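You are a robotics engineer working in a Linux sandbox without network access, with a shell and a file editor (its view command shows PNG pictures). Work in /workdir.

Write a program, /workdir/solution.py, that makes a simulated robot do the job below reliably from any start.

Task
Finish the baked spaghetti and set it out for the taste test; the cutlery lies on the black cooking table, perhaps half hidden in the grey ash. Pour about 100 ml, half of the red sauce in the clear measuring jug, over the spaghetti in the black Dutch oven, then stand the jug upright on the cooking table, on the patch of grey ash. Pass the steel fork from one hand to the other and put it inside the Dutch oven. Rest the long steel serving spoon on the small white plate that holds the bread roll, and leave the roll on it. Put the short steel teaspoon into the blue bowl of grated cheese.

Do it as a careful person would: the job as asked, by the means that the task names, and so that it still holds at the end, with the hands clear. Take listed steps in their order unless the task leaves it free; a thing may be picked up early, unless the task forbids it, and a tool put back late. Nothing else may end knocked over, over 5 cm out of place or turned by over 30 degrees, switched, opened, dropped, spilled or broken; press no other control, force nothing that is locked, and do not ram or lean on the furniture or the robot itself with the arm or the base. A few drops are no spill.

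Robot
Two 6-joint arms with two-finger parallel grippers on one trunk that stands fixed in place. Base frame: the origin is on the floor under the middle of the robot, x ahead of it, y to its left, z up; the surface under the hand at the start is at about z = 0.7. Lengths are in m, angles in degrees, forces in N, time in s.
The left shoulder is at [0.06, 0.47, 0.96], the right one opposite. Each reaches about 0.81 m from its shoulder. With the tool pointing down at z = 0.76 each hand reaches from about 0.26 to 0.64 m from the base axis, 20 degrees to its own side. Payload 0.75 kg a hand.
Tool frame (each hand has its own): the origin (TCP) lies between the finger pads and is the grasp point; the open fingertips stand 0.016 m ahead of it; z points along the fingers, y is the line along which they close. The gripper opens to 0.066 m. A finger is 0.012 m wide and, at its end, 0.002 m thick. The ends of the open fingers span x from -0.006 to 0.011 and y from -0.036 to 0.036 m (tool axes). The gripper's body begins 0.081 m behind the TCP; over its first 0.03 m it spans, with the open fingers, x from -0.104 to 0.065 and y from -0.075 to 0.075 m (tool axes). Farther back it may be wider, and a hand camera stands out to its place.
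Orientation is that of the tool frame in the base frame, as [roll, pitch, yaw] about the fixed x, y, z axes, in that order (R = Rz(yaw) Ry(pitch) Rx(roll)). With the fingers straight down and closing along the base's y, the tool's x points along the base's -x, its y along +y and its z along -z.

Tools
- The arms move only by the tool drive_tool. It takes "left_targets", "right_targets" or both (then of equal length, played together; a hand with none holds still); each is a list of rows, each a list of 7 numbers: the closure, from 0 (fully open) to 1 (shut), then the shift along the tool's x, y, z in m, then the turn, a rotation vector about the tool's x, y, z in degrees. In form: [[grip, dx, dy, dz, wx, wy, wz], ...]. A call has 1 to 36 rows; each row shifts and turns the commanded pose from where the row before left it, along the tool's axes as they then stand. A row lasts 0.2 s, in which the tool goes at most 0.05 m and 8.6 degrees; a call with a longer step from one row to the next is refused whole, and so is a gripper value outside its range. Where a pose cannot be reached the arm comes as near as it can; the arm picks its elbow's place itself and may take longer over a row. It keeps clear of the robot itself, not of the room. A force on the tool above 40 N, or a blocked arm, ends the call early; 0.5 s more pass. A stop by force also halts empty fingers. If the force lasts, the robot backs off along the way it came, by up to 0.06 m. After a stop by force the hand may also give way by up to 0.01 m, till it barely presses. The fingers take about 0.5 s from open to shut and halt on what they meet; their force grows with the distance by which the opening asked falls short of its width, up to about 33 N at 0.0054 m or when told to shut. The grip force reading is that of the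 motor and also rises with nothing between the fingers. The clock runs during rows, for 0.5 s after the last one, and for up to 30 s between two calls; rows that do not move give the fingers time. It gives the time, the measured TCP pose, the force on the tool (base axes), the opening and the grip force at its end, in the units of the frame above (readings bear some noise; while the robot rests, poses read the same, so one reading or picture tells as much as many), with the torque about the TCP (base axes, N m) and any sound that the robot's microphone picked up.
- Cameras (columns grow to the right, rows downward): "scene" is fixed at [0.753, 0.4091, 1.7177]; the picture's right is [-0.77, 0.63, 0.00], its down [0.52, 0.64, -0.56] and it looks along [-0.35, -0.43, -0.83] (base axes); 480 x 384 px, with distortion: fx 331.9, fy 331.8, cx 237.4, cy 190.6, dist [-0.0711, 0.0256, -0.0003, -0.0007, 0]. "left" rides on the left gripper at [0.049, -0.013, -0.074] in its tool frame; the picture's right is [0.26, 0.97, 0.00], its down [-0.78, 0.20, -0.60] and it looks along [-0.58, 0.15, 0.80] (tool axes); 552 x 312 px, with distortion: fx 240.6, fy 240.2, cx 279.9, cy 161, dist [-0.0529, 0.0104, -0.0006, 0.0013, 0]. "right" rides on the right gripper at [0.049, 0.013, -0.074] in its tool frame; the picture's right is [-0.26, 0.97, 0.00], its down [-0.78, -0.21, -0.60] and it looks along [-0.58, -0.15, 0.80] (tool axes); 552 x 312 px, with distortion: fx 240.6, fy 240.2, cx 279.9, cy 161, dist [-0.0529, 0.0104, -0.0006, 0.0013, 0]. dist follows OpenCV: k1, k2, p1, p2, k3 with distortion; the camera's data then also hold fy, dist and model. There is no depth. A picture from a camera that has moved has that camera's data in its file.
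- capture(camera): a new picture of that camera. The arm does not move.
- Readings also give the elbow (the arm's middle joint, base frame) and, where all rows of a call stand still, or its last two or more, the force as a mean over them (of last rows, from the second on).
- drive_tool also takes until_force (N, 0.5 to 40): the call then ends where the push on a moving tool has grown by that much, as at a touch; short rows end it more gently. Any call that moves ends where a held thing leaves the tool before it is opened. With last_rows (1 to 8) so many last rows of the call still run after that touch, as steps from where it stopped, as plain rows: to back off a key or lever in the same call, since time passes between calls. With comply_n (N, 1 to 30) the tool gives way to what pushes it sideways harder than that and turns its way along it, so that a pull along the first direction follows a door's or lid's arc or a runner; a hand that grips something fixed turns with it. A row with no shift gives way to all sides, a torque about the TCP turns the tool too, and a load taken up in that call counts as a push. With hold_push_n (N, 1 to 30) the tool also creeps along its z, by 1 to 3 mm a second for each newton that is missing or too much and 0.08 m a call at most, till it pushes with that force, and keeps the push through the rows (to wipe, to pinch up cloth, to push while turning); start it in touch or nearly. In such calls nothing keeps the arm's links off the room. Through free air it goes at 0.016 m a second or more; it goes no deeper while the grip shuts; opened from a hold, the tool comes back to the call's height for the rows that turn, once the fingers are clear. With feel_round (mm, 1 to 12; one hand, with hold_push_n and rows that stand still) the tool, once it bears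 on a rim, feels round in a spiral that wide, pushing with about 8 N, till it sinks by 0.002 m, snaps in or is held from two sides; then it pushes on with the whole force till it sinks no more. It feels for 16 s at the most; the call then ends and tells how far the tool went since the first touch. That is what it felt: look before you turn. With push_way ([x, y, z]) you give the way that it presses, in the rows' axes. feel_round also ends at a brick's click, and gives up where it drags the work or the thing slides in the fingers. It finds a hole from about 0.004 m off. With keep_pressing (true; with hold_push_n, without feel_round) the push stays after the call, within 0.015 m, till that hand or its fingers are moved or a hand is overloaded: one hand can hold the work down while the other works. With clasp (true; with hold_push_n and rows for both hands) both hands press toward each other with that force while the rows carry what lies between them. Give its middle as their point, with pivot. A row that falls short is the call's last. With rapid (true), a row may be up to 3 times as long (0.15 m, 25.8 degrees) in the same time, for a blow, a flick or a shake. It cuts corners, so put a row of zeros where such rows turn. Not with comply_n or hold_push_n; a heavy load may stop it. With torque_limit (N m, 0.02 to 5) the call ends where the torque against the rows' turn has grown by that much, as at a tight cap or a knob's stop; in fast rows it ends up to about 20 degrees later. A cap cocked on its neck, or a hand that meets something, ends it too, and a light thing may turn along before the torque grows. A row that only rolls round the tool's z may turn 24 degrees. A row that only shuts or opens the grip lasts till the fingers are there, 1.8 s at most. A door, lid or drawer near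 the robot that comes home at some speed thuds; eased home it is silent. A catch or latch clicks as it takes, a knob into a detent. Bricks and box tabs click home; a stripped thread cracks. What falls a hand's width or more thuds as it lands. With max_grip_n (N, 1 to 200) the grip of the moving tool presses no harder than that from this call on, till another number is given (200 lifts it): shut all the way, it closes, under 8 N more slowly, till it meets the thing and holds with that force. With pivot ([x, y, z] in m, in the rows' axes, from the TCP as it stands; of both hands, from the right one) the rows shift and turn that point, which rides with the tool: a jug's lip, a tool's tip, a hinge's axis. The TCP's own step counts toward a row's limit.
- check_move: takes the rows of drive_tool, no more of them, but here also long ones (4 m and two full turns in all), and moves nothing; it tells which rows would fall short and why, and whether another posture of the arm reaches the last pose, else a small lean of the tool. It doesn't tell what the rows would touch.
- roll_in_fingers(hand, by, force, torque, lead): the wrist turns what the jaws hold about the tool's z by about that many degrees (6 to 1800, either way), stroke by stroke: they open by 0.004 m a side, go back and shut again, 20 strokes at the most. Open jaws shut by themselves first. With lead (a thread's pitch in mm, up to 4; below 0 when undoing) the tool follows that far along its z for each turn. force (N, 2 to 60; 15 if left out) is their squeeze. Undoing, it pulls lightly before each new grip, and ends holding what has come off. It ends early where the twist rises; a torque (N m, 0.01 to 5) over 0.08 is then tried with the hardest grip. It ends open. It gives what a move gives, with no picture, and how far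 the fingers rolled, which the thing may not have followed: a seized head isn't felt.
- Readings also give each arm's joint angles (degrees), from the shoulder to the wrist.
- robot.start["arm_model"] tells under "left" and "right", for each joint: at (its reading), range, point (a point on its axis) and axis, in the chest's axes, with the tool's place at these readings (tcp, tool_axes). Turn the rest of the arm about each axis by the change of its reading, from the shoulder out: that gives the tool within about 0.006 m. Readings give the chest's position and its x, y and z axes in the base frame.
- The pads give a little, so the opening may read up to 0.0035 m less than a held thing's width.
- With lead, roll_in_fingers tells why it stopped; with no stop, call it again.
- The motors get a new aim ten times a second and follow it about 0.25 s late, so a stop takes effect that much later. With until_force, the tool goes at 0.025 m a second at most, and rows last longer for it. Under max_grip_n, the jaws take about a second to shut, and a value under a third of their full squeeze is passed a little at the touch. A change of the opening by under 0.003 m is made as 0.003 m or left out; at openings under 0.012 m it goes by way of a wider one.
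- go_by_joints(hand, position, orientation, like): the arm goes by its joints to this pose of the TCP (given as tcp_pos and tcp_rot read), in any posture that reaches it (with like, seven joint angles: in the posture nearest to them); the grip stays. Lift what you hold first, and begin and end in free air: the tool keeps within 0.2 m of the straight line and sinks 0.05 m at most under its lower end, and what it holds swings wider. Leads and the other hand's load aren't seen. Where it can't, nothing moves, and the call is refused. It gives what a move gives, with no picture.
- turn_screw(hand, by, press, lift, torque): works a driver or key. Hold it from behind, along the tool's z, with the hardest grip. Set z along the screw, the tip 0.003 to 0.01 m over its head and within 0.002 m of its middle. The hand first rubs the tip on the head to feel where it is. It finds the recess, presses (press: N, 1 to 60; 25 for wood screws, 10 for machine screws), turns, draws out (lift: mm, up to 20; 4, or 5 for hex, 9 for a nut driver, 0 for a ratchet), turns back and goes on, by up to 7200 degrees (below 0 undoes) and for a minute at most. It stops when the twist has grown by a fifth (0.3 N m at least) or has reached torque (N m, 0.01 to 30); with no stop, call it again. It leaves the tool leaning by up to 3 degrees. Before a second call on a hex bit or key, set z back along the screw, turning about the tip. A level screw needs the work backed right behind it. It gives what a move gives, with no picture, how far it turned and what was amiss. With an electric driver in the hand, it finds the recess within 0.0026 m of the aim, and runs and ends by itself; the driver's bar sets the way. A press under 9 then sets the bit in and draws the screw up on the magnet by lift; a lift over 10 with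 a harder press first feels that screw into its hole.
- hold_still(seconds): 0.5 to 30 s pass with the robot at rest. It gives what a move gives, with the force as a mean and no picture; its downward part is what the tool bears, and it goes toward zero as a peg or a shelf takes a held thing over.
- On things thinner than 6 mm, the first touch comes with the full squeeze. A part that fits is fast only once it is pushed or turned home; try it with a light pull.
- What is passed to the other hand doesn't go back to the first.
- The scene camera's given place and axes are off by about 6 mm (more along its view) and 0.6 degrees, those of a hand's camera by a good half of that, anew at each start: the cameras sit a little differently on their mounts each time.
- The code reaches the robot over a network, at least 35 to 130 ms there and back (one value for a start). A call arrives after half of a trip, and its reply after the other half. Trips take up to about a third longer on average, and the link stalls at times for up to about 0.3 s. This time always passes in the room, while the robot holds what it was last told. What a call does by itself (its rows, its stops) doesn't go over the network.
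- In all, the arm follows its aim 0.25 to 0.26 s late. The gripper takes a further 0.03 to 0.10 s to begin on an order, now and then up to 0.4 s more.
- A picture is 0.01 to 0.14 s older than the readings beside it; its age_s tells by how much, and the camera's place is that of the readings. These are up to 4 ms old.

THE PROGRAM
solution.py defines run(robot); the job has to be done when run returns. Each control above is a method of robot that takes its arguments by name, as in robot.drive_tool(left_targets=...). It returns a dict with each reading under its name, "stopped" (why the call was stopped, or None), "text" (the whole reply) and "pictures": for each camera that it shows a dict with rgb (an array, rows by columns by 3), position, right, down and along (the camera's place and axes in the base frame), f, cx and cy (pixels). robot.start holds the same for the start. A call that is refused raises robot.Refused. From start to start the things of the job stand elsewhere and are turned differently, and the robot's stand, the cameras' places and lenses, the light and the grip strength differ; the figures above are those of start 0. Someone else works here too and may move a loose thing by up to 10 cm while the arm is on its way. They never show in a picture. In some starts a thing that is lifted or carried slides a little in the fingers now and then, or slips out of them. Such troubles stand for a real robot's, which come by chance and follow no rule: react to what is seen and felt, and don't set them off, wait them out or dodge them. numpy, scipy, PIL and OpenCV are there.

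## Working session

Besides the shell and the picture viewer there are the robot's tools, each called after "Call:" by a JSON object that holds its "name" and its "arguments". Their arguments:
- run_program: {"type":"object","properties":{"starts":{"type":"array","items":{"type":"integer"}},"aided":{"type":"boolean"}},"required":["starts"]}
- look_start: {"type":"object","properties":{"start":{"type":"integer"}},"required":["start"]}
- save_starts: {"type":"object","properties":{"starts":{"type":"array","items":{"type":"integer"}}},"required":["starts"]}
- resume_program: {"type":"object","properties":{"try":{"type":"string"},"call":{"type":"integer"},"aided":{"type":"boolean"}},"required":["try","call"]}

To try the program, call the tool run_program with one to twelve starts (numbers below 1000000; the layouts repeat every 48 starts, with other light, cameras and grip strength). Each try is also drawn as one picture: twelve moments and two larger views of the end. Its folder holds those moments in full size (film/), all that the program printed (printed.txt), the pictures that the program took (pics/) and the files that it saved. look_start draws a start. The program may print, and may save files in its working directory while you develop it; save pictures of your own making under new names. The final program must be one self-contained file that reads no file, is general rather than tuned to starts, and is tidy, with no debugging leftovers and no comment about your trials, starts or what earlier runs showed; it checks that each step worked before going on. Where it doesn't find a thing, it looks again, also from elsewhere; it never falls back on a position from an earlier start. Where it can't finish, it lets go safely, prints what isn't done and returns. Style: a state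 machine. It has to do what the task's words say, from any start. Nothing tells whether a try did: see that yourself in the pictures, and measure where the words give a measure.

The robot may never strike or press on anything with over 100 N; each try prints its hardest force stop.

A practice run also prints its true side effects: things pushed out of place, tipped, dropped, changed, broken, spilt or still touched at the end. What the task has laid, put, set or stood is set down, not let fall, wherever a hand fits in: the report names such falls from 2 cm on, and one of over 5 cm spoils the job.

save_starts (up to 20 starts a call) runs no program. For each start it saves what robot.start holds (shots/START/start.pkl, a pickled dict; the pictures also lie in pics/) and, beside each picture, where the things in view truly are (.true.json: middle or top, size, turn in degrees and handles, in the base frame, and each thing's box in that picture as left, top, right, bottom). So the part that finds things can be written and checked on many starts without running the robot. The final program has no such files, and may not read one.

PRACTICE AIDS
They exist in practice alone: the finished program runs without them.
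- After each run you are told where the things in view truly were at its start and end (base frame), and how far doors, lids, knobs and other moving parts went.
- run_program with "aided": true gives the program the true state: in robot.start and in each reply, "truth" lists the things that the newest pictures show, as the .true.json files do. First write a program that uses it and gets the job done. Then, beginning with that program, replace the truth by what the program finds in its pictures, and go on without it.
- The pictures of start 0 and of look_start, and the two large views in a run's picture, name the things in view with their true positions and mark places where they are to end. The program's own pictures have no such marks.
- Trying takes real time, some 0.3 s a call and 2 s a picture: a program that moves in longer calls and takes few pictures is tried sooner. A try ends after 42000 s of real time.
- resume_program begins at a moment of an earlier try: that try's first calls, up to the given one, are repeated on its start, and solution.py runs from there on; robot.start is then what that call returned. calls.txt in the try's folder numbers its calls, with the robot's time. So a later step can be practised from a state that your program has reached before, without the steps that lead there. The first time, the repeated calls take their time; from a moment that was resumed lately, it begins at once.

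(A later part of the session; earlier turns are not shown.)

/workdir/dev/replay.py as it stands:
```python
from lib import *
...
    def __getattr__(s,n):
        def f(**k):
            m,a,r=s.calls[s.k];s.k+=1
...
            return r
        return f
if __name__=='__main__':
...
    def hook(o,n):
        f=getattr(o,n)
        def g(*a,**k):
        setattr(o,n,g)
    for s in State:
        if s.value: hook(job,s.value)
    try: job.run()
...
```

```bash
cd /workdir && cat src/f_finding.py src/g_watch.py
```

```text
# ------------------------------------------------------------------ finding things

BLURS = (0.6, 1.2, 2.4)


def edge_support(view, shape, poses, blur):
    """For each pose and outline point, how well the picture's edges run along the outline."""
    points = carry(poses, shape.outline)
    here = view.project(points)
    onward = view.project(carry(poses, shape.outline + 0.002 * shape.tangents))
    return (pick(view.edges(blur), here) * doubled(onward - here)).sum(-1)


def colour_support(view, shape, poses):
    return sum(weight * view.sample(view.colour(colour), carry(poses, points)).mean(-1)
               for colour, points, weight in shape.patches)


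def in_sight(view, shape, pose):
    """The share of a thing's outline that lies in the open part of a picture."""
    return view.sample(view.open_view, carry(pose, shape.outline)).mean()


def support(views, shape, poses, step=0.0):
    """How well the pictures bear out each of the poses, which lie `step` apart."""
    total = np.zeros(poses.shape[:-2])
    for view in views:
        pixels = step * view.K[0, 0] / np.linalg.norm(view.eye - poses.reshape(-1, 4, 4)[0, :3, 3])
        blur = BLURS[np.searchsorted((1.3, 2.6), pixels)]
        total += edge_support(view, shape, poses, blur).mean(-1) + 0.15 * colour_support(view, shape, poses)
    return total


def refine(views, shape, pose, reach=0.008):
    """The best pose within about `reach` of the given one, in the plane on which the thing rests."""
    views = [view for view in views if in_sight(view, shape, pose) > 0.15]
    step = reach / 2
    while step > 0.0002:
        span = np.arange(-2, 3) * step
        x, y, yaw = combinations(span, span, np.degrees(span / shape.lever) if shape.lever else [0])
        poses = pose @ shift(x, y, 0) @ turn("z", yaw)
        pose = poses[np.argmax(support(views, shape, poses, step) - 1e-3 * np.hypot(x, y))]
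        step /= 2.2
    return pose


def refine_freely(views, shape, pose, about, spread):
    """The best pose near the given one in space. `spread` tells by how much the thing may well have
    shifted (m) along the axes of the frame `about` and turned (degrees) round them."""
    spread = np.r_[spread[:3], np.radians(spread[3:])]
    chance, best, size = np.random.default_rng(0), np.zeros((1, 6)), 1.0
    for count in (2400, 800, 600, 400, 400, 400):
        changes = np.vstack([best, best[np.arange(count) % len(best)] + size * chance.standard_normal((count, 6))])
        poses = about @ nudged(np.eye(4), changes * spread) @ inverse(about) @ pose
        scores = support(views, shape, poses, 0.4 * size * spread[:3].max()) - 0.004 * len(views) * (changes ** 2).sum(1)
        best, size = changes[np.argsort(-scores)[:count // 60]], size * 0.5
    return poses[scores.argmax()]


def finger_offset(views):
    """By how much the open fingers seem to be off their place, in the pictures of one hand's camera."""
    view = copy.copy(views[0])
    view.fields = {blur: np.mean([edge_field(other.rgb, np.float32(1), blur) for other in views], 0) for blur in BLURS}
    seen = refine_freely([view], SHAPES["fingers"], view.true_tool, view.true_tool, (0.005, 0.005, 0.006, 0, 0, 0))
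    return (inverse(view.true_tool) @ seen)[:3, 3]


def evidence(views, shape, pose, least_sight=0.3):
    """The mean support of a pose in the pictures that show it, as a share of what is usual,
    and how many whole sightings these pictures make."""
    sight = sum(in_sight(view, shape, pose) for view in views)
    return float(support(views, shape, pose[None])[0] / max(sight, least_sight) / shape.usual), sight


def peaks(scores, poses, count, spacing):
    """The best poses that lie apart from each other."""
    scores, found = scores.copy(), []
    for _ in range(count):
        found.append(poses[np.argmax(scores)])
        scores[np.linalg.norm(poses[:, :2, 3] - found[-1][:2, 3], axis=1) < spacing] = -np.inf
    return found


def find_by_colour(views, shape, low, high):
    """The pose of a thing whose origin lies between the given corners."""
    poses = shift(level_grid(low, high, 0.008, TABLE_Z).reshape(-1, 3))
    sight = sum(view.sample(view.open_view, carry(poses, shape.outline[::8])).mean(-1) for view in views)
    scores = sum(colour_support(view, shape, poses) for view in views) / (sight + 1)
    found = [refine(views, shape, pose, 0.012) for pose in peaks(scores, poses, 3, 0.03)]
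    return max(found, key=lambda pose: evidence(views, shape, pose, 1.0)[0])


def find_handle(views, shape, pose):
    """The jug's pose with its handle, and whether it clearly beats other turns of the jug."""
    yaws = np.arange(0, 360, 3.0)
    poses = pose @ turn("z", yaws)
    scores = support(views, shape, poses, 0.002)
    best = np.argmax(scores)
    others = scores[np.abs(wrap(yaws - yaws[best])) > 25]
    return refine(views, shape, poses[best], 0.003), scores[best] - others.max() > 3 * others.std()


class EdgeStack:
    """The edges of several pictures, laid on levels just above the table and averaged."""

    STEP = 0.0015
    LEVELS = np.array([0.003, 0.008, 0.013, 0.018])

    def __init__(self, views, low, high):
        self.grid = level_grid(low, high, self.STEP, TABLE_Z)
        self.fields = []
        for level in self.LEVELS:
            total, sight = 0, 0
            for view in views:
                points = self.grid + level * UP
                pixels = view.project(points)
                steep = np.clip(2 * unit(view.eye - points)[..., 2] - 0.7, 0, 1).astype(np.float32)
                total = total + edge_field(pick(view.rgb, pixels), steep * pick(view.uncluttered, pixels), 0.8)
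                sight = sight + steep * pick(view.open_view, pixels)
            self.fields.append(total / (sight + 0.7)[..., None])

    def candidates(self, shape, count):
        """The poses in which a shape's outline gathers the most edges."""
        pad = int(np.abs(shape.outline).max() / self.STEP) + 6
        fields = [np.pad(np.clip(field, -0.8, 0.8).transpose(2, 0, 1), ((0, 0), (pad, pad), (pad, pad))) for field in self.fields]
        rows, columns = self.grid.shape[:2]
        levels = np.abs(shape.outline[:, 2:] - self.LEVELS).argmin(1)
        poses, scores = [], []
        for yaw in np.arange(0, 360, 0.0035 * 57.3 / shape.lever):
            spin = turn("z", yaw)
            cells = np.round(carry(spin, shape.outline)[:, :2] / self.STEP).astype(int) + pad
            wanted = doubled(carry(spin, shape.tangents)[:, 1::-1])
            total = np.zeros((rows, columns), np.float32)
            for (i, j), level, (c, s) in list(zip(cells, levels, wanted))[::2]:
                for part, weight in zip(fields[level], (c, s)):
                    cv2.scaleAdd(part[i:i + rows, j:j + columns], weight, total, total)
            tops = np.flatnonzero(total == cv2.dilate(total, np.ones((15, 15))))
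            tops = tops[np.argsort(-total.flat[tops])[:4]]
            poses += [shift(self.grid.reshape(-1, 3)[k]) @ spin for k in tops]
            scores += list(total.flat[tops])
        poses, scores, found = np.array(poses), np.array(scores), []
        for _ in range(count):
            found.append(poses[np.argmax(scores)])
            distance, angle = apart(poses, found[-1])
            scores[(distance < 0.015) & (angle < 20)] = -np.inf
        return np.array(found)


def find_by_edges(views, shape, stack):
    """The pose of a piece of cutlery, and whether it clearly beats all others."""
    poses = np.array([refine(views, shape, pose, 0.003) for pose in stack.candidates(shape, 5)])
    strengths = np.array([evidence(views, shape, pose, 1.0)[0] for pose in poses])
    best = poses[strengths.argmax()]
    distance, angle = apart(poses, best)
    return best, strengths.max() > 1.25 * strengths[(distance > 0.012) | (angle > 8)].max(initial=0)


def hulls(thing, pose):
    """Clouds of points whose convex hulls together cover what is opaque of a thing."""
    points = carry(pose, thing.shape.surface)
    x, _, z = thing.shape.surface.T
    if thing.name == "jug":
        return [points[(z < 0.045) & (x < 0.06)]]
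    if thing.name in CUTLERY:
        return [points[x < 0.3 * thing.shape.lever], points[x > 0.25 * thing.shape.lever]]
    return [points]


def ash_spots(views, table):
    """Spots on the ash, and their costs: for the share of the jug's foot that would miss it, and for the way from its middle."""
    step = 0.005
    grid = level_grid(table[:2, 3] + (0, -0.45), table[:2, 3] + (TABLE_DEPTH, 0), step, TABLE_Z)
    sights = [view.sample(view.uncluttered, grid) for view in views]
    seen = sum(sights) > 0.9
    light = sum(view.sample(view.rgb, grid)[..., 0] * sight for view, sight in zip(views, sights)) / np.maximum(sum(sights), 0.9)
    threshold, _ = cv2.threshold(light[seen].astype(np.uint8), 0, 1, cv2.THRESH_OTSU)
    foot = cv2.getStructuringElement(cv2.MORPH_ELLIPSE, (int(2 * JUG_FOOT / step),) * 2).astype(float)
    ash, known = (ndimage.convolve(layer.astype(float), foot, mode="constant") for layer in (seen & (light > threshold), seen))
    cover = (ash / np.maximum(known, 0.5 * foot.sum()))[::3, ::3]
    spots, cover = grid[::3, ::3][cover > 0.5], cover[cover > 0.5]
    return spots, (1 - cover) / 0.035 + (np.linalg.norm(spots - cover @ spots / cover.sum(), axis=1) / 0.04) ** 2



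# ------------------------------------------------------------------ looking

class Lookout:
    """Moves the arms about, takes pictures and keeps the room's record up to date."""

    NEAR_CORNER, FAR_CORNER = np.array([0.21, -0.58]), np.array([0.68, 0.46])
    SLANTS = (0, 12, 24, 36, 48)
    # The least evidence that a thing lies where it was let go.
    AT_REST = {"jug": 0.5, "fork": 0.35, "serving spoon": 0.8, "teaspoon": 0.9}

    def __init__(self, robot):
        self.robot = robot
        self.left, self.right = self.arms = [Arm(robot, name) for name in ("left", "right")]
        self.room = Planner(self.arms)
        self.things = self.room.things
        self.map = TableMap(self.arms)
        self.views = []
        self.ash = None

    def go(self, arm, *goals):
        """Moves an arm to the first of the goals to which there is a free way."""
        for goal in goals:
            path = self.room.route(arm, goal)
            if path is not None:
                arm.follow(path, 0.7 if arm.held else 1.0)
                return
        raise Setback(f"the {arm.name} arm has no free way")

    def park(self, arm):
        """Takes an arm out of the way, high over its own side."""
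        rest = shift(0.28, arm.shoulder[1], 1.12) @ turn("y", 180)
        if arm.held:
            rest = rest @ turn("z", np.clip(arm.joints(arm.read)[5], -120, 120))
        if apart(arm.pose, rest)[0] > 0.04:
            self.go(arm, rest)

    def snap(self, arm):
        """Takes a picture with a hand's camera and finds from where it was taken."""
        view = View(self.robot.capture(camera=arm.name)["pictures"][arm.name], arm)
        view = view.without([cloud for hand in self.arms if hand.held
                             for cloud in hulls(hand.held, hand.pose @ inverse(hand.held.grip))])
        self.map.add(view)
        return view

    def look(self, arm, points, distance, earlier):
        """Takes a picture of the points from a direction in which the earlier views have not seen them."""
        if not arm.held:
            arm.asked_opening = FULL_OPENING
        self.park(self.room.other(arm))
        for farther in (0, 0.08, 0.16):
            poses = self.room.outlooks(arm, points, distance + farther, self.SLANTS, earlier)
            if len(poses):
                self.go(arm, *poses[:12])
                return self.snap(arm)
        raise Setback(f"the {arm.name} hand finds no place to look from")

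    def looker(self, spot):
        """The arm that is to look at a spot: the nearer one, unless the jug fills its camera's view."""
        arm = self.left if spot[1] > 0.04 else self.right
        return self.room.other(arm) if arm.held is self.things["jug"] else arm

    def look_at(self, shape, pose, earlier):
        """Takes a close picture of a thing."""
        points = carry(pose, shape.outline)
        distance = 0.1 + 1.1 * np.linalg.norm(points - points.mean(0), axis=1).max()
        return self.look(self.looker(pose[:3, 3]), points[::len(points) // 24 + 1], max(distance, 0.2), earlier)

    def look_over(self, low, high, level, count, earlier=()):
        """Adds pictures of a part of the table to the views."""
        points = level_grid(low, high, 0.04, level).reshape(-1, 3)
        arm = self.looker(points.mean(0))
        for k in range(count):
            self.views.append(self.look(arm, points, 0.36 if k < 3 else 0.3, [*self.views, *earlier]))

    def survey(self):
        """Looks over the whole table and finds the things on it."""
        for arm in self.arms if self.views else ():
            self.park(arm)
        wanted = [thing for thing in self.things.values() if thing.grip is None and not (thing.done and thing.name in CUTLERY)]
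        for thing in wanted:
            thing.pose = thing.last_seen = None
        earlier, self.views = self.views[-8:], []
        self.look_over((0.24, 0.02), (0.66, 0.44), 0.705, 6, earlier)
        self.look_over((0.24, -0.14), (0.62, 0.16), 0.74, 3, earlier)
        self.look_over((0.26, -0.52), (0.62, -0.16), 0.83, 2, earlier)
        if not self.room.table.standing:
            self.calibrate()
            self.find(self.room.table)
        for thing in wanted:
            self.find(thing)
        if self.ash is None:
            self.ash = ash_spots(self.cleared(self.views), self.room.table.pose)

    def seek(self, things):
        """Looks for things round the place where they were last."""
        spot, self.views = np.clip(things[0].last_seen[:2], self.NEAR_CORNER + 0.09, self.FAR_CORNER - 0.09), []
        for thing in things:
            thing.last_seen = None
        self.look_over(spot - 0.14, spot + 0.15, TABLE_Z + things[0].shape.height / 2, 3)
        for thing in things:
            self.find(thing)

    def calibrate(self):
        """Finds where each hand's camera truly sits, by where it sees the open fingers."""
        for arm in self.arms:
            own = [view for view in self.views if view.arm is arm]
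            arm.remount(finger_offset(own))
            for view in own:
                view.place(difference(view.tool, view.pose @ inverse(arm.mount)))
        self.map.adjust()

    def cleared(self, views, thing=None):
        """The views with only the bare table and the given thing left in them."""
        clouds = [cloud for other in self.things.values() if other.standing and other is not thing for cloud in hulls(other, other.pose)]
        return [view.without(clouds, self.room.table.pose) for view in views]

    def search(self, thing):
        """A thing's most likely pose, the evidence for it, and whether it clearly beats all other poses."""
        shape, views, distinct = thing.shape, [view.without() for view in self.views], True
        if thing.name == "table":
            pose = find_by_colour(views, shape, (0.17, 0.30), (0.36, 0.52))
        elif thing.name == "oven":
            pose = find_by_colour(views, shape, self.NEAR_CORNER, self.FAR_CORNER)
        elif thing.name in CUTLERY:
            views, corner = self.cleared(views, thing), self.room.table.centre
            stack = EdgeStack(views, (corner[0], -0.16), (corner[0] + TABLE_DEPTH, corner[1]))
            pose, distinct = find_by_edges(views, shape, stack)
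        else:
            oven = self.things["oven"]
            views = [view.without(hulls(oven, oven.pose)) for view in views]
            pose = find_by_colour(views, shape, self.NEAR_CORNER, self.FAR_CORNER)
            if thing.name == "jug":
                pose, distinct = find_handle(views, shape, pose)
        strength, sight = evidence(views, shape, pose)
        return pose, strength * (sight > 1.2), distinct

    def find(self, thing):
        """Finds a thing in the pictures, and looks more closely as long as they leave a doubt.
        A piece of cutlery that is not found does not keep the other things from being sought."""
        for looks in range(5):
            if looks:
                self.views.append(self.look_at(thing.shape, pose, self.views))
            pose, strength, distinct = self.search(thing)
            if strength > 0.7 - 0.07 * looks and (distinct or looks > 2):
                thing.pose, thing.strength, thing.absences = pose, min(strength, 1.0), 0
                return
        if thing.name not in CUTLERY:
            raise Setback(f"the {thing.name} was not found")
        thing.absences += 1
        print(f"The {thing.name} was not found on the table.")

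    def confirm(self, thing, views, reach):
        """Sharpens a thing's pose with fresh pictures. The last of them must not show that it has gone."""
        if thing.name in CUTLERY:
            views = self.cleared(views, thing)
        pose = refine(views, thing.shape, thing.pose, reach)
        strength, sight = evidence(views[-1:], thing.shape, pose)
        if sight > 0.2 and strength < 0.35 * thing.strength:
            raise Setback(f"the {thing.name} is not where it was", thing)
        thing.pose = pose

    def follow_oven(self):
        """Checks the oven's place with the scene camera, which sees it when the jug fills the hand's view."""
        oven, view = self.things["oven"], View(self.robot.capture(camera="scene")["pictures"]["scene"])
        pose = find_by_colour([view], oven.shape, oven.centre[:2] - 0.12, oven.centre[:2] + 0.12)
        if evidence([view], oven.shape, pose)[0] > 0.8 and apart(pose, oven.pose)[0] > 0.035:
            oven.pose = pose

    def verify(self, thing, arm):
        """Checks in pictures that a thing is where a hand has just let it go."""
        views, spread = [], (0.008, 0.008, 0.005, 8, 5, 8) if thing.name in CUTLERY else (0.006, 0.006, 0.002, 0, 0, 5)
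        for looks in range(3):
            views.append(self.look_at(thing.shape, thing.pose, views) if looks else self.snap(arm))
            pose = refine_freely(views[-1:], thing.shape, thing.pose, thing.pose, spread)
            strength, sight = evidence(views[-1:], thing.shape, pose)
            if sight > 0.3 and strength > self.AT_REST[thing.name]:
                return
        thing.absences += 1
        raise Setback(f"the {thing.name} is not seen where it was put", thing)
```

```bash
cd /workdir && cat src/h_sauce.py src/i_handling.py src/ii_pouring.py src/j_job.py
```

```text
# ------------------------------------------------------------------ measuring the sauce

class Gauge:
    """Measures the sauce in the held jug by fitting its outline in the pictures of the hand's camera.

    The unknowns are the shift and the turn of the jug in the hand, and the volume (ml).
    """

    SPOUT, WEIR = np.array([-0.0715, 0.0, 0.145]), np.array([-0.063, 0.0, 0.145])
    HEIGHTS = np.linspace(SAUCE_BOTTOM, 0.145, 141)
    SPREAD = np.r_[0.003, 0.0025, 0.003, np.radians([2.0, 2.0, 1.0]), 200.0]
    POINT_WEIGHT = 0.35

    def __init__(self, grip, volume):
        self.in_hand = inverse(grip) @ shift(0, 0, 0.1)
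        self.state = np.r_[np.zeros(6), volume]

    @property
    def volume(self):
        return self.state[-1]

    @property
    def grip(self):
        return inverse(self.jug_in_hand(self.state))

    def jug_in_hand(self, state):
        return nudged(self.in_hand, state[:6]) @ shift(0, 0, -0.1)

    @classmethod
    def volume_under(cls, up, level):
        """The volume inside the jug below a plane, which is given in the jug's frame."""
        radii = sauce_radius(cls.HEIGHTS)
        chord = np.clip((level - up[2] * cls.HEIGHTS) / (max(np.hypot(up[0], up[1]), 0.02) * radii), -1, 1)
        areas = radii ** 2 * (np.arccos(-chord) + chord * np.sqrt(1 - chord ** 2))
        return (areas[1:] + areas[:-1]).sum() / 2 * (cls.HEIGHTS[1] - cls.HEIGHTS[0]) * 1e6

    @classmethod
    def tilt_for(cls, volume):
        """The tilt at which the jug keeps just this volume."""
        def kept(tilt):
            up = turn("y", tilt)[:3, 2]
            return cls.volume_under(up, up @ cls.WEIR)
        return optimize.brentq(lambda tilt: kept(tilt) - np.clip(volume, 5, 900), 0, 89)

    def body(self, up, volume):
        """Points on the edges of the sauce, in the jug's frame."""
        level = optimize.brentq(lambda level: self.volume_under(up, level) - np.clip(volume, 5, 900), -0.1, 0.2)
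        depth, radius = level - up[2] * SAUCE_BOTTOM, sauce_radius(SAUCE_BOTTOM)
        wet = np.degrees(np.arccos(np.clip(-depth / max(np.hypot(up[0], up[1]) * radius, 1e-6), -1, 1)))
        outward = heading(bearing(-up) + np.linspace(-wet, wet, 61))
        foot, wall = radius * outward + SAUCE_BOTTOM * UP, UP + SAUCE_FLARE * outward
        rise = np.clip((level - foot @ up) / np.maximum(wall @ up, 1e-3), 0, self.HEIGHTS[-1])
        return np.vstack([foot, foot + rise[:, None] * wall])

    def outline(self, view, state):
        """The corners of the sauce's outline as slopes of the camera's rays, and the sides' outward normals."""
        jug = view.true_tool @ self.jug_in_hand(state)
        points = view.local(carry(jug, self.body(jug[2, :3], state[-1])))
        slopes = points[:, :2] / points[:, 2:]
        corners = slopes[cv2.convexHull(slopes.astype(np.float32), returnPoints=False)[:, 0]]
        return corners, unit(np.roll(corners, -1, 0) - corners) @ [[0, -1], [1, 0]]

    def border(self, view, state, reach):
        """Where the red ends in the picture, sought within `reach` pixels across the expected outline."""
        corners, _ = self.outline(view, state)
        points, tangents = resampled(np.vstack([corners, corners[:1]]), 4 / view.K[0, 0])
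        offsets = np.arange(-reach - 2, reach + 2.1, 0.5) / view.K[0, 0]
        lines = points[:, None] + offsets[:, None] * (tangents @ [[0, -1], [1, 0]])[:, None]
        pixels = view.to_pixels(np.dstack([lines, np.ones(lines.shape[:2])]))
        red = pick(cv2.GaussianBlur(view.rgb.astype(np.float32) @ np.float32([1, -2, 1]), (0, 0), 0.8), pixels)
        clear = pick(view.open_view, pixels) > 0.99
        drop = (red[:, :-6] - red[:, 6:]) * (clear[:, :-6] & clear[:, 6:])
        best = drop.argmax(1)
        weight = np.maximum(drop - 0.6 * drop.max(1, keepdims=True), 0) * (np.abs(np.arange(drop.shape[1]) - best[:, None]) < 6)
        found = (weight[..., None] * lines[:, 3:-3]).sum(1) / (weight.sum(1)[:, None] + 1e-9)
        sure = (drop.max(1) > 0.2 * np.percentile(red[:, :4], 75)) & (clear.mean(1) > 0.8)
        return found[sure]

    def fit(self, views, volume):
        """The unknowns that suit pictures of the sauce, from a guess at its volume,
        and the least length of outline (pixels) that fits in one of them."""
        def misses(state, borders):
            parts = []
            for view, border in zip(views, borders):
                corners, normals = self.outline(view, state)
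                parts.append((border @ normals.T - (corners * normals).sum(1)).max(1) * view.K[0, 0])
            return parts

        def residuals(state, borders, scale):
            miss = np.concatenate(misses(state, borders))
            softened = np.sign(miss) * scale * np.sqrt(np.log1p((miss / scale) ** 2))
            return np.r_[self.POINT_WEIGHT * softened, (state - self.state) / self.SPREAD]

        state = np.r_[self.state[:6], volume]
        for reach in (20, 12, 6, 3):
            borders = [self.border(view, state, reach) for view in views]
            state = optimize.least_squares(residuals, state, args=(borders, reach / 3), x_scale=self.SPREAD, max_nfev=15).x
        return state, min(4 * (np.abs(miss) < 1).sum() for miss in misses(state, borders))

    def read(self, views):
        """Measures the sauce in pictures of one and the same volume; tells whether they showed it well enough."""
        state, length = max((self.fit(views, self.volume * share) for share in (1.3, 1.0, 0.75, 0.5)), key=lambda fit: fit[1])
        if length >= 120:
            self.state = state
        return length >= 120


# ------------------------------------------------------------------ handling

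class Hands(Lookout):
    """Picks things up, passes them on and sets them down."""

    APPROACH, CLOSE = 0.075, 0.03

    def __init__(self, robot):
        super().__init__(robot)
        self.sauce = 2 * PORTION

    def check_holds(self):
        """Checks by the latest readings that both hands still hold what they held."""
        reply = max((arm.reply for arm in self.arms), key=lambda reply: reply["clock"])
        for arm in self.arms:
            arm.note(reply)
            arm.check_hold()

    def close_in(self, arm, thing, grip, grips, locate):
        """Brings the open fingers round a thing and shuts them. On the way `locate` is given the hand's
        pictures, to correct the thing's pose. After a miss the fingers reach in farther."""
        grip, views = grip @ shift(0, 0, 0.002 * min(thing.misses, 3)), []
        arm.asked_opening = grips.opening
        self.go(arm, withdrawn(thing.pose @ grip, self.APPROACH))
        for distance, nearer, within in ((self.APPROACH, self.CLOSE, 0.004), (self.CLOSE, 0.0, 0.002)):
            views.append(self.snap(arm))
            locate(views)
            arm.settle(withdrawn(thing.pose @ grip, distance), 0.006)
            arm.settle(withdrawn(thing.pose @ grip, nearer), within)
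        self.check_holds()
        self.grasp(arm, thing, grip, grips)

    def grasp(self, arm, thing, grip, grips):
        """Shuts the fingers on a thing, which comes to lie midway between them."""
        offset = (inverse(thing.pose @ grip) @ arm.pose)[:3, 3]
        arm.set_opening(0.0)
        if not grips.widths[0] <= arm.opening <= grips.widths[1]:
            thing.misses += 1
            arm.set_opening(grips.opening)
            raise Setback(f"the {arm.name} hand did not get hold of the {thing.name}")
        arm.held, arm.grips, thing.grip, thing.misses = thing, grips, grip @ shift(offset * [1, 0, 1]), 0

    def take(self, thing, move, grips):
        """Picks a thing up from the table."""
        arm = move.arm
        self.park(self.room.other(arm))
        self.close_in(arm, thing, move.grip, grips, lambda views: self.confirm(thing, views, 0.01 / len(views)))
        arm.follow(line(arm.pose, raised(arm.pose, 0.03)), 0.2, free=False)

    def put(self, move, holder=None):
        """Sets the held thing down; `holder` is what it is set on, if that is not the table."""
        arm, thing, goal = move.arm, move.arm.held, move.goal
        self.park(self.room.other(arm))
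        self.go(arm, raised(goal @ thing.grip, self.APPROACH))
        view = self.snap(arm)
        if holder:
            rest = inverse(holder.pose) @ goal
            self.confirm(holder, [view], 0.008)
            goal = holder.pose @ rest
        arm.settle(raised(goal @ thing.grip, 0.015), 0.003)
        arm.follow(line(arm.pose, raised(goal @ thing.grip, -0.003 * (thing.name == "jug"))), 0.09, free=False)
        thing.pose = goal
        self.let_go(arm)

    def let_go(self, arm):
        arm.held.grip = arm.held = None
        arm.set_opening(arm.grips.release)
        self.back_off(arm)

    def back_off(self, arm):
        """Draws an empty hand back along its fingers, as far as the arm reaches."""
        path = line(arm.pose, withdrawn(arm.pose, self.APPROACH))
        leeway = arm.reach(path)
        path = path[np.logical_and.accumulate(leeway > min(leeway[0], 0) - 3)]
        if len(path) > 1:
            arm.follow(path, 0.35, free=False)

    def carry_out(self, thing, move, holder=None):
        """Makes a planned move of a thing."""
        if move is None:
            raise Setback(f"there is no way to move the {thing.name}")
        if move.arm.held is not thing:
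            self.take(thing, move, GRIPS[thing.name])
        self.put(move, holder)

    def bring_within_reach(self, thing, takers):
        """Puts a thing down where one of the takers can pick it up."""
        goals, costs = self.room.stopovers(thing, takers)
        self.carry_out(thing, self.room.best_move(thing, self.arms, GRIPS[thing.name], goals, costs))

    def put_away(self, arm):
        """Puts what a hand holds on a free place, or failing that lowers it on to what is under it."""
        with contextlib.suppress(Setback):
            self.carry_out(arm.held, self.room.best_move(arm.held, [arm], GRIPS[arm.held.name], *self.room.free_places(arm.held)))
        if arm.held:
            path = line(arm.pose, raised(arm.pose, -0.5))
            free = self.room.clearance(arm, path, self.room.obstacles(), load=arm.load, floor=TABLE_Z) > 0
            path = path[np.logical_and.accumulate(free)]
            if len(path) > 1:
                arm.follow(path, 0.2, free=False)
            arm.held.pose = arm.pose @ inverse(arm.held.grip)
            self.let_go(arm)

    def pass_fork(self):
        """The right hand takes the fork from the left."""
        giver, taker, fork = self.left, self.right, self.left.held
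        move = self.room.handover()
        if move is None:
            raise Setback("there is no room to pass the fork")
        if apart(giver.pose, move.goal @ fork.grip)[0] > 0.02:
            self.park(taker)
            self.go(giver, move.goal @ fork.grip)
        giver.settle(move.goal @ fork.grip, 0.008)
        self.snap(giver)
        fork.pose = expected = giver.pose @ inverse(fork.grip)

        def locate(views):
            seen = refine_freely([view.whole() for view in views], FORK_HANDLE, expected, giver.pose, (0.005, 0.004, 0.004, 0, 2, 1))
            fork.pose = shift(((seen - expected) @ move.grip)[:3, 3]) @ expected

        self.close_in(taker, fork, move.grip, PASSING_GRIPS, locate)
        giver.held = None
        giver.set_opening(GRIPS["fork"].opening)
        self.back_off(giver)
        self.check_holds()
        self.room.fork_passed = True


class Pouring:
    """One visit of the jug to the oven. The jug is tipped to the tilt at which it keeps the wanted volume,
    and back to a lesser tilt, at which the sauce is measured."""

    MEASURING_TILTS = (52, 42, 32, 47)

    def __init__(self, hands):
        self.hands, self.arm, self.jug = hands, hands.right, hands.things["jug"]
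        self.direction = hands.room.pouring_direction(self.jug.grip)[1]
        if self.direction is None:
            raise Setback("the jug cannot be tipped over the oven")
        self.gauge = Gauge(self.jug.grip, hands.sauce)
        self.tilt, self.lead = 0.0, 0.0

    def path(self, tilts):
        return self.hands.room.pouring_poses(self.direction, tilts) @ self.jug.grip

    def tip(self, tilt, pace):
        self.arm.follow(self.path(np.linspace(self.tilt, tilt, int(abs(tilt - self.tilt)) + 2)), pace)
        self.tilt = tilt

    def picture(self, tilt):
        self.tip(tilt, 0.25)
        self.arm.wait(0.8)
        return self.hands.snap(self.arm)

    def measure(self, views=()):
        """Measures the sauce, with further pictures as long as these do not show it well."""
        for tilt in self.MEASURING_TILTS:
            views = [*views[-1:], self.picture(tilt)]
            if self.gauge.read(views):
                self.jug.grip, self.jug.shape, self.hands.sauce = self.gauge.grip, jug_shape(self.gauge.volume), self.gauge.volume
                return
        raise Setback("the sauce in the jug cannot be measured")

    def pour_off(self, amount):
        """Pours so many ml, and learns by how much the tilt has to lead the computed one."""
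        tilt = Gauge.tilt_for(self.gauge.volume - amount) + self.lead
        self.tip(Gauge.tilt_for(self.gauge.volume) + self.lead - 3, 0.2)
        self.tip(tilt, 0.05)
        self.arm.wait(3.5)
        self.measure()
        self.lead = np.clip(tilt - Gauge.tilt_for(self.gauge.volume), -10, 10)


# ------------------------------------------------------------------ the job

class State(enum.Enum):
    """Each state's value is the name of the job's method that does its work and returns the next state."""

    SURVEY = "survey"
    SEEK = "seek"
    MAKE_ROOM = "make_room"
    TAKE_JUG = "take_jug"
    POUR = "pour"
    STAND_JUG = "stand_jug"
    TAKE_FORK = "take_fork"
    PASS_FORK = "pass_fork"
    LAY_CUTLERY = "lay_cutlery"
    RECOVER = "recover"
    FINISH = "finish"
    END = None


class Job:
    MOST_VISITS, MOST_SURVEYS = 12, 4
    SAUCE_TOLERANCE = 8.0

    def __init__(self, robot):
        self.hands = Hands(robot)
        self.room, self.things, (self.left, self.right) = self.hands.room, self.hands.things, self.hands.arms
        self.jug, self.fork = self.things["jug"], self.things["fork"]
        self.ash_places = self.sauce_to_keep = self.setback = None
        self.poured = False

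    def run(self):
        for arm in self.hands.arms:
            arm.take_command()
        state, visits = State.SURVEY, Counter()
        while state is not State.END:
            visits[state] += 1
            if visits[state] > (self.MOST_SURVEYS if state is State.SURVEY else self.MOST_VISITS):
                state = State.FINISH
            try:
                state = getattr(self, state.value)()
            except (Setback, self.hands.robot.Refused) as setback:
                print(f"{state.name}: {setback}")
                self.setback, state = setback, State.RECOVER
        undone = ["pouring the sauce"] * (not self.poured) + ["passing the fork"] * (not self.room.fork_passed)
        undone += [f"placing the {name}" for name in ("jug", *CUTLERY) if not self.things[name].done]
        print("Not done: " + ", ".join(undone) if undone else "The job is done.")

    def missing(self):
        return [thing for thing in self.things.values() if thing.pose is None and not thing.lost]

    def open_pieces(self):
        """The cutlery that is still to be laid, in its order."""
        return [thing for thing in map(self.things.get, CUTLERY) if not (thing.done or thing.pose is None)]

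    def next_step(self):
        """The first step that is still open."""
        if self.missing():
            return State.SURVEY if any(thing.last_seen is None for thing in self.missing()) else State.SEEK
        if not self.jug.done and self.ash_places is None:
            return State.MAKE_ROOM
        if not self.poured:
            return State.POUR if self.right.held is self.jug and self.right.opening > POURING_GRIPS.widths[0] else State.TAKE_JUG
        if not self.jug.done:
            return State.STAND_JUG
        if self.fork in self.open_pieces() and not self.room.fork_passed:
            return State.PASS_FORK if self.left.held is self.fork else State.TAKE_FORK
        return State.LAY_CUTLERY if self.open_pieces() else State.FINISH

    def survey(self):
        self.ash_places = None
        self.hands.survey()
        return self.next_step()

    def seek(self):
        if self.missing() != [self.jug]:
            self.ash_places = None
        self.hands.seek(self.missing())
        return self.next_step()

    def make_room(self):
        """Sets aside the cutlery that the jug would stand on, or keep the hands from, once it is on the ash."""
        for arm in self.hands.arms:
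            if arm.held and arm.held is not self.jug:
                self.hands.put_away(arm)
        places, aside = self.room.ash_plan(self.hands.ash)
        if aside:
            self.hands.carry_out(*aside)
        else:
            self.ash_places = places
        return self.next_step()

    def take_jug(self):
        takers = {self.right: self.room.pouring_grips()}
        move = self.room.best_pick(self.jug, takers) if self.jug.standing else None
        if move is None:
            self.hands.bring_within_reach(self.jug, takers)
        else:
            self.hands.take(self.jug, move, takers[self.right])
        return self.next_step()

    def pour(self):
        pouring = Pouring(self.hands)
        self.hands.park(self.left)
        self.hands.go(self.right, pouring.path([0])[0])
        self.hands.follow_oven()
        try:
            pouring.measure([pouring.picture(34)])
            if self.sauce_to_keep is None:
                self.sauce_to_keep = self.hands.sauce - (PORTION + self.hands.sauce / 2) / 2
            for share in (0.55, 0.97, 1, 1, 1):
                if self.hands.sauce > self.sauce_to_keep + self.SAUCE_TOLERANCE:
                    pouring.pour_off(share * (self.hands.sauce - self.sauce_to_keep))
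            self.poured = self.hands.sauce <= self.sauce_to_keep + self.SAUCE_TOLERANCE
        finally:
            if self.right.held:
                pouring.tip(0, 0.45)
        return self.next_step()

    def stand_jug(self):
        """Only the left hand reaches the ash; the right one leaves the jug for it between the arms."""
        move = self.room.best_move(self.jug, [self.left], GRIPS["jug"], *self.ash_places, self.room.loose_pieces())
        if move is None:
            if self.right.held is not self.jug:
                self.ash_places = None
            self.hands.bring_within_reach(self.jug, {self.left: GRIPS["jug"]})
        else:
            self.hands.carry_out(self.jug, move)
            self.hands.verify(self.jug, move.arm)
            self.jug.done = True
        return self.next_step()

    def take_fork(self):
        takers = self.room.takers(self.fork)
        move = self.room.best_pick(self.fork, takers)
        if move is None:
            self.hands.bring_within_reach(self.fork, takers)
        else:
            self.hands.take(self.fork, move, takers[self.left])
        return self.next_step()

    def pass_fork(self):
        self.hands.pass_fork()
        return self.next_step()

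    def lay_cutlery(self):
        """Brings the next piece of cutlery to its place."""
        thing = self.open_pieces()[0]
        move = self.room.best_move(thing, self.room.layers(thing), GRIPS[thing.name], *self.room.homes(thing))
        if move is None:
            self.hands.bring_within_reach(thing, self.room.takers(thing))
        else:
            self.hands.carry_out(thing, move, self.things[HOMES[thing.name][0]])
            self.hands.verify(thing, move.arm)
            thing.done = True
        return self.next_step()

    def recover(self):
        """Takes empty hands back from what they were at, and drops from the record what is in doubt."""
        thing = getattr(self.setback, "thing", None)
        cramped = [arm for arm in self.hands.arms if not arm.held and self.room.cramped(arm)]
        if thing:
            thing.forget()
        if thing is self.things["plate"]:
            self.things["roll"].forget()
        self.hands.check_holds()
        for arm in cramped:
            self.hands.back_off(arm)
        return State.SURVEY if isinstance(self.setback, Blocked) else self.next_step()

    def finish(self):
        """Leaves both hands empty and clear of everything."""
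        for arm in sorted(self.hands.arms, key=lambda arm: arm.held is not None):
            with contextlib.suppress(Setback, self.hands.robot.Refused):
                if arm.held:
                    self.hands.put_away(arm)
                self.hands.park(arm)
        return State.END


def run(robot):
    Job(robot).run()
```

```bash
cd /workdir && for f in build.sh rec.py nopour.py dbg.py rl.py tm.py tl.py an.py t46.py t49.py moves.py replay.py ed.py lib.py; do echo "## $f"; cat dev/$f; done; du -sh runs; df -h . | tail -1; free -m
```

```text
## build.sh
#!/bin/bash
cd /workdir
cat src/head.py $(LC_ALL=C ls src/[a-y]*_*.py) "$@" > solution.py
python3 -m py_compile solution.py && wc -l solution.py
## rec.py
import pickle,time
class Rec:
    def __init__(s,robot):
        s.r=robot;s.start=robot.start;s.Refused=robot.Refused;s.log=[('start',{},s.cl(robot.start))]
    def cl(s,r): return {k:(v if k!='pictures' else {c:dict(p) for c,p in v.items()}) for k,v in r.items()}
    def __getattr__(s,n):
        def f(**k):
            r=getattr(s.r,n)(**k); s.log.append((n,k,s.cl(r))); return r
        return f
    def save(s): pickle.dump(s.log,open('log.pkl','wb'))
np.set_printoptions(precision=1,suppress=True,linewidth=220)
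## nopour.py
def _fake(self,amount):
    self.hands.sauce-=amount
Pouring.pour_off=_fake
## dbg.py
import time,traceback
def run(robot):
    robot=Rec(robot);job=Job(robot);W=job.hands;robot.marks=[];t0=time.time()
    def mark(tag):
        robot.log.append(('mark',{},dict(tag=tag,things={k:(None if t.pose is None else t.pose.copy(),None if t.grip is None else t.grip.copy(),t.done) for k,t in W.things.items()},
            held=[a.held and a.held.name for a in W.arms],pose=[a.pose for a in W.arms],mount=[a.mount for a in W.arms],w=[a.error_weights for a in W.arms],table=W.room.table.pose,ash=W.ash,sauce=W.sauce,
            strength={k:t.strength for k,t in W.things.items()})))
    def hook(o,n):
        f=getattr(o,n)
        def g(*a,**k):
            mark('>'+n)
            r=f(*a,**k);mark('<'+n);return r
        setattr(o,n,g)
    for s in State:
        if s.value: hook(job,s.value)
    for n in ('take','put','grasp','let_go','verify','confirm','follow_oven'): hook(W,n)
    snap=W.snap
    def snap2(arm):
        v=snap(arm);robot.log[-1][2]['placed']=(v.error.copy(),v.located,arm.mount.copy(),arm.mask_margin,arm.held and (arm.held.name,arm.held.grip.copy()));return v
    W.snap=snap2
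    try: job.run()
    except Exception: print(traceback.format_exc()[-900:])
    finally:
        print(' '.join(''.join(w[:2] for w in r['tag'][1:].split('_')) for n,a,r in robot.log if n=='mark' and r['tag'][0]=='>' and r['tag'][1:] in [s.value for s in State]),f'left {W.sauce:.0f} keep {job.sauce_to_keep or 0:.0f} real {time.time()-t0:.0f}')
        robot.save()
## rl.py
from lib import *
class Run:
    """a logged run of dev/dbg.py"""
    def __init__(s,run):
        s.log=load_log(run);s.rb=FakeRobot(s.log[0][2]);s.marks=[(k,r['tag']) for k,(n,a,r) in enumerate(s.log) if n=='mark']
    def find(s,tag,n=0): return [k for k,t in s.marks if t==tag][n]
    def arms(s,k):
        arms=[Arm(s.rb,n) for n in('left','right')]
        m=[r for n,a,r in s.log[:k+1] if n=='mark'][-1];rd=[r for n,a,r in s.log[:k+1] if 'left_tcp_pos' in r][-1]
        for a,mo,w in zip(arms,m['mount'],m['w']): a.note(rd);a.mount=mo;a.error_weights=w;a.mask_margin=7
        return arms,m
    def room(s,k):
        arms,m=s.arms(k);P=Planner(arms);P.table.pose=m['table']
        for n,(p,g,d) in m['things'].items(): t=P.things[n];t.pose,t.grip,t.done=p,g,d
        for a,h in zip(arms,m['held']):
            if h: a.held=P.things[h];a.grips=GRIPS[h]
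        P.ash=m['ash'];return P
    def view(s,k):
        n,a,r=s.log[k];cam=a['camera']
        if cam=='scene': v=View(r['pictures'][cam])
        else:
            arm=Arm(s.rb,cam);arm.note([r for n,a,r in s.log[:k+1] if 'left_tcp_pos' in r][-1]);e,loc,arm.mount,arm.mask_margin,held=r['placed']
            v=View(r['pictures'][cam],arm);v.place(e);v.located=loc;v.held=held
        v.k=k;v.name=cam;v.truth={t['name']:t for t in r.get('truth') or []};return v
    def snaps(s,a=0,b=None): return [k for k in range(a,b or len(s.log)) if s.log[k][0]=='capture']
    def views(s,a=0,b=None): return [s.view(k) for k in s.snaps(a,b)]
    def show(s,a,b,names=()):
        for k in range(a,min(b,len(s.log))):
            n,arg,r=s.log[k]
            if n=='mark': print(k,r['tag']);continue
            t=' '.join(f"{t['name'][:7]}{np.round(np.array(t['centre'])*1e3).astype(int)}t{t.get('tilt')}y{t.get('yaw')}" for t in r.get('truth') or [] if t['name'] in names)
            if n=='capture': print(k,'cap',arg['camera'][0],int(r.get('placed',(0,0))[1]),t);continue
            h='left' if 'left_targets' in arg or arg.get('hand')=='left' else 'right'
            print(k,n[:4],h[0],len(arg.get(h+'_targets',[])),np.round(np.array(r[h+'_tcp_pos'])*1e3).astype(int),np.round(r[h+'_force']).astype(int),r[h+'_gripper_width'],r['stopped'] or '',r['text'].split('sound')[1][:60] if 'sound' in r['text'] else '')
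## tm.py
from rl import *
for run in sys.argv[1:]:
    R=Run(run);st=None;T={};last=0;order=[]
    names=[s.value for s in State]
    for n,a,r in R.log[1:]:
        if n=='mark':
            if r['tag'][0]=='>' and r['tag'][1:] in names: st=f"{len(order)}{r['tag'][1:]}";order.append(st);T[st]=[0,0,0,0]
            continue
        if 'clock' not in r or st is None: continue
        d=r['clock']-last;last=r['clock']
        rows=len(a.get('left_targets') or a.get('right_targets') or [])
        mv=min(d,rows*.2+.65 if n=='drive_tool' else a.get('seconds',0)+.1 if n=='hold_still' else .15 if n=='capture' else 1)
        T[st][0]+=mv;T[st][1]+=d-mv;T[st][2]+=n=='drive_tool';T[st][3]+=n=='capture'
    print(run,' '.join(f'{s.lstrip("0123456789")}:{m:.0f}+{c:.0f}({d},{p})' for s,(m,c,d,p) in T.items()),round(last))
## tl.py
from rl import *
R=Run(sys.argv[1]);a=R.find('>'+sys.argv[2],int(sys.argv[3]) if len(sys.argv)>3 else 0);last=[r for n,_,r in R.log[:a] if 'clock' in r][-1]['clock'];out=[]
for k in range(a,len(R.log)):
    n,arg,r=R.log[k]
    if n=='mark':
        out.append('\n'+r['tag'] if r['tag'][1:] in [s.value for s in State] else r['tag']);continue
    if 'clock' not in r: continue
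    h='l' if 'left_targets' in arg else 'r';rows=len(arg.get('left_targets') or arg.get('right_targets') or [])
    out.append((f"{h}{rows}" if n=='drive_tool' else n[:3])+f":{r['clock']-last:.1f}");last=r['clock']
print(' '.join(out))
## an.py
from rl import *
TN={'jug':'measuring jug','oven':'dutch oven','plate':'bread plate','bowl':'parmesan bowl'}
for run in sys.argv[1:]:
    R=Run(run);o=[];o2=[]
    for i,(k,t) in enumerate(R.marks):
        if t=='>verify':
            e=R.marks[i+1][0];m=R.log[k][2];prev=[R.log[j][2] for j,tt in R.marks[:i] if tt=='>put'][-1];name=[h for h in prev['held'] if h][0];pose=m['things'][name][0];sh=SHAPES[name]
            sp=(0.008,0.008,0.005,8,5,8) if name in CUTLERY else (0.006,0.006,0.002,0,0,5);s=name[:3]
            for v in R.views(k,e):
                p=refine_freely([v],sh,pose,pose,sp);a,b=evidence([v],sh,p)
                nul=max(evidence([v],sh,refine_freely([v],sh,q,q,sp))[0] for q in (pose@shift(0,d,0)@turn('z',y) for d,y in((.03,25),(-.03,-25),(0,60))))
                s+=f' {a:.2f}/{b:.1f}(n{nul:.2f})'
            o.append(s)
    print(run,' | '.join(o))
## t46.py
from rl import *
for run in sys.argv[1:]:
    R=Run(run);T={}
    for i,(k,t) in enumerate(R.marks):
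        if t=='>let_go':
            m=R.log[k][2];j=[h is not None for h in m['held']].index(True);name=m['held'][j];pose,grip,_=m['things'][name];now=m['pose'][j]@inverse(grip)
            pk=[q for q in R.snaps(0,k)][-1];v=R.view(pk);nm={'jug':'measuring jug'}.get(name,name)
            mid=lambda P:carry(P,[[.015*(name=='jug'),0,{'jug':.072,'teaspoon':.007}.get(name,.011)]])[0]
            bel=v.true_tool@inverse(grip);tr=v.truth.get(nm);nk=R.snaps(k)[0];ta=R.view(nk).truth.get(nm)
            e=np.array(tr['centre'])-mid(bel) if tr else np.zeros(3)*np.nan
            print(run[4:],name[:3],'inhand err',np.round(bel[:3,:3].T@e*1e3),'dz',np.round(e[2]*1e3),'tilt',tr and tr.get('tilt'),round(float(np.degrees(np.arccos(bel[2,2])))),'miss',np.round((now[:3,3]-pose[:3,3])*1e3),'after',ta and np.round((np.array(ta['centre'])-mid(now)-e)*1e3))
            if name=='fork':
                for q in R.log[nk][2]['truth']:
                    if 'serving' in q['name'] and 'spoon' not in q['name'] and run.endswith('26'): print('  ',np.round((np.array(q['centre'])-m['things']['oven'][0][:3,3])*1e3),q.get('size'))
## t49.py
from rl import *
rng=np.random.default_rng(0);res={};null=[]
for run in ['021_start18','021_start2','021_start4','021_start6','021_start26']:
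    R=Run(run);H=Hands(R.rb);cur=None
    for i,(k,t) in enumerate(R.marks):
        if t in('>take','>put'): cur=t;n=0
        if t!='>confirm': continue
        a,b=R.log[k][2],R.log[k+1][2];n+=1
        name=[q for q in a['things'] if a['things'][q][0] is not None and not np.array_equal(a['things'][q][0],b['things'][q][0])]
        if not name: continue
        name=name[0];H.room=R.room(k);H.things=H.room.things;th=H.things[name];v=R.view(R.snaps(0,k)[-1]);true=b['things'][name][0]
        if v.held: v=v.without(hulls(H.things[v.held[0]],v.true_tool@inverse(v.held[1])))
        V=H.cleared([v],th) if name in CUTLERY else [v];e,sg=evidence(V,th.shape,true);r=res.setdefault((name,n),[[],[],[]]);r[0].append(f"{e/a['strength'][name]:.2f}/{sg:.1f}")
        if n==1:
            for _ in range(30):
                d=rng.uniform(.02,.06);p=shift(d*heading(rng.uniform(0,360)))@true@turn('z',rng.normal(0,8)*(th.shape.lever>0))
                q=refine(V,th.shape,p,.01);e,sg=evidence(V,th.shape,q)
                if apart(q,true)[0]>.008: r[1].append(e/a['strength'][name] if sg>.2 else 9)
    k=R.find('<survey');H.room=R.room(k);H.things=H.room.things;V=H.cleared(R.views(0,k)[-6:]+R.views(0,k)[:3]);c=H.room.table.centre;st=EdgeStack(V,(c[0],-.16),(c[0]+TABLE_DEPTH,c[1]))
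    for nm in CUTLERY: p,d=find_by_edges(V,SHAPES[nm],st);null.append(f"{nm[:3]}{evidence(V,SHAPES[nm],p)[0]:.2f}{'d'*int(d)}/{R.log[k][2]['strength'][nm]:.2f}")
for k,(a,b,c) in sorted(res.items()): print(k,' '.join(a),'| null',len(b),b and np.round(np.percentile(b,[50,80,90,97,100])*100))
print(null)
## moves.py
from rl import *
for run in sys.argv[1:]:
    R=Run(run);last={};held=[];st=''
    for k,(n,a,r) in enumerate(R.log):
        if n=='mark':
            held=[{'jug':'measuring jug'}.get(h,h) for h in r['held']];st=r['tag'] if r['tag'][1:] in [s.value for s in State] else st
            for h in held: last.pop(h,None)
        for t in r.get('truth') or []:
            nm=t['name']
            if nm in held or 'centre' not in t or 'meatball' in nm or 'spaghetti' in nm: continue
            if nm in last and np.linalg.norm(np.subtract(t['centre'],last[nm][1]['centre']))>.006:
                o=last[nm][1];print(run,st,last[nm][0],k,nm,np.round(np.subtract(t['centre'],o['centre'])*1e3),o.get('yaw'),t.get('yaw'),t.get('tilt'))
            last[nm]=k,t
## replay.py
from lib import *
import resource
class Replay:
    class Refused(Exception): pass
    def __init__(s,log): s.start=log[0][2];s.calls=[(n,a,r) for n,a,r in log[1:] if n!='mark'];s.k=0
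    def __getattr__(s,n):
        def f(**k):
            m,a,r=s.calls[s.k];s.k+=1
            while m!=n or k.get('camera')!=a.get('camera'): print('skip',m,n);m,a,r=s.calls[s.k];s.k+=1
            return r
        return f
if __name__=='__main__':
    print('base',rss());log=load_log(sys.argv[1]);print('log',rss());exec(open('dev/nopour.py').read());job=Job(Replay(log));out=[]
    def hook(o,n):
        f=getattr(o,n)
        def g(*a,**k):
        setattr(o,n,g)
    for s in State:
        if s.value: hook(job,s.value)
    try: job.run()
    finally: print(' '.join(out))
## ed.py
def sub(p,*pairs):
    s=open(p).read()
    for a,b in pairs:
        assert s.count(a)==1,(p,a,s.count(a))
        s=s.replace(a,b)
    open(p,'w').write(s)
## lib.py
import sys,pickle,json,time,glob,os; sys.path.insert(0,'/workdir/dev')
for f in ['/workdir/src/head.py']+sorted(glob.glob('/workdir/src/[a-y]*_*.py')): exec(compile(open(f).read(),f,'exec'))
from mont import mont
np.set_printoptions(precision=1,suppress=True,linewidth=220)
class FakeRobot:
    def __init__(s,start): s.start=start
def load_log(run):
    run=(glob.glob(f'/workdir/runs/{run}')+glob.glob(f'/workdir/runs/{run}*'))[0]
    return pickle.load(open(f'{run}/log.pkl','rb'))
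def load_views(run,locate=True):
    log=load_log(run);rb=FakeRobot(log[0][2])
    arms={n:Arm(rb,n) for n in('left','right')};V=[];M=TableMap(list(arms.values()))
    for k,(n,a,r) in enumerate(log):
        if 'left_tcp_pos' in r:
            for x in arms.values():x.note(r)
        for c,p in r.get('pictures',{}).items():
            if k==0 and c!='scene': continue
            v=View(p,arms.get(c));v.name=c;v.k=k;v.truth=r.get('truth')
            if locate and v.arm: M.add(v)
            V.append(v)
    return log,arms,V,M
def truth(log):
    T={}
    for n,a,r in log[::-1]:
        for t in r.get('truth') or []: T[t['name']]=t
    return T
def draw(im,v,P,col,k=1,closed=False,n=8):
    P=np.asarray(P,float)
    if closed:P=np.vstack([P,P[:1]])
    Q=np.vstack([np.linspace(a,b,n) for a,b in zip(P[:-1],P[1:])])
    Q=Q[v.local(Q)[:,2]>0.02]
    if len(Q)>1: cv2.polylines(im,[np.round(((v.project(Q)+0.5)*k-0.5)*16).astype(np.int32)],False,col,1,cv2.LINE_AA,4)
def dots(im,v,P,col,k=1):
    P=np.asarray(P,float).reshape(-1,3);P=P[v.local(P)[:,2]>0.02]
    for u in (v.project(P)+.5)*k-.5:
        if 0<=u[0]<im.shape[1]-1 and 0<=u[1]<im.shape[0]-1: im[int(round(u[1])),int(round(u[0]))]=col
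def bgr(v,k=1): return cv2.resize(v.rgb[...,::-1],None,fx=k,fy=k,interpolation=cv2.INTER_CUBIC)
def crop(im,v,P,k,size):
    u=((v.project(np.array([P]))[0]+.5)*k).astype(int);h=size//2
    p=cv2.copyMakeBorder(im,size,size,size,size,0);u=np.clip(u,-h,[im.shape[1]+h,im.shape[0]+h])+size
    return p[u[1]-h:u[1]+h,u[0]-h:u[0]+h].copy()
def cached(n):
    D=pickle.load(open(f'/workdir/dev/c_{n}.pkl','rb'));rb=FakeRobot(D['start']);arms={k:Arm(rb,k) for k in('left','right')};V=[]
    for k in arms: arms[k].error_weights=D['w'][k]
    for p,name,read,opening,err,loc in D['views']:
        a=arms.get(name)
        if a: a.read=read;a.opening=opening
        v=View(p,a);v.name=name;v.place(err);v.located=loc;V.append(v)
    return V,D['truth'],arms
SETS=[0,3,8,12,13,15,17,18,19,23,28,31,33,39,45,47]
1.9G	runs
/dev/vda        252G  3.8G   78G   5% /
               total        used        free      shared  buff/cache   available
Mem:            3984         323        3125          13         759        3661
Swap:              0           0           0
```

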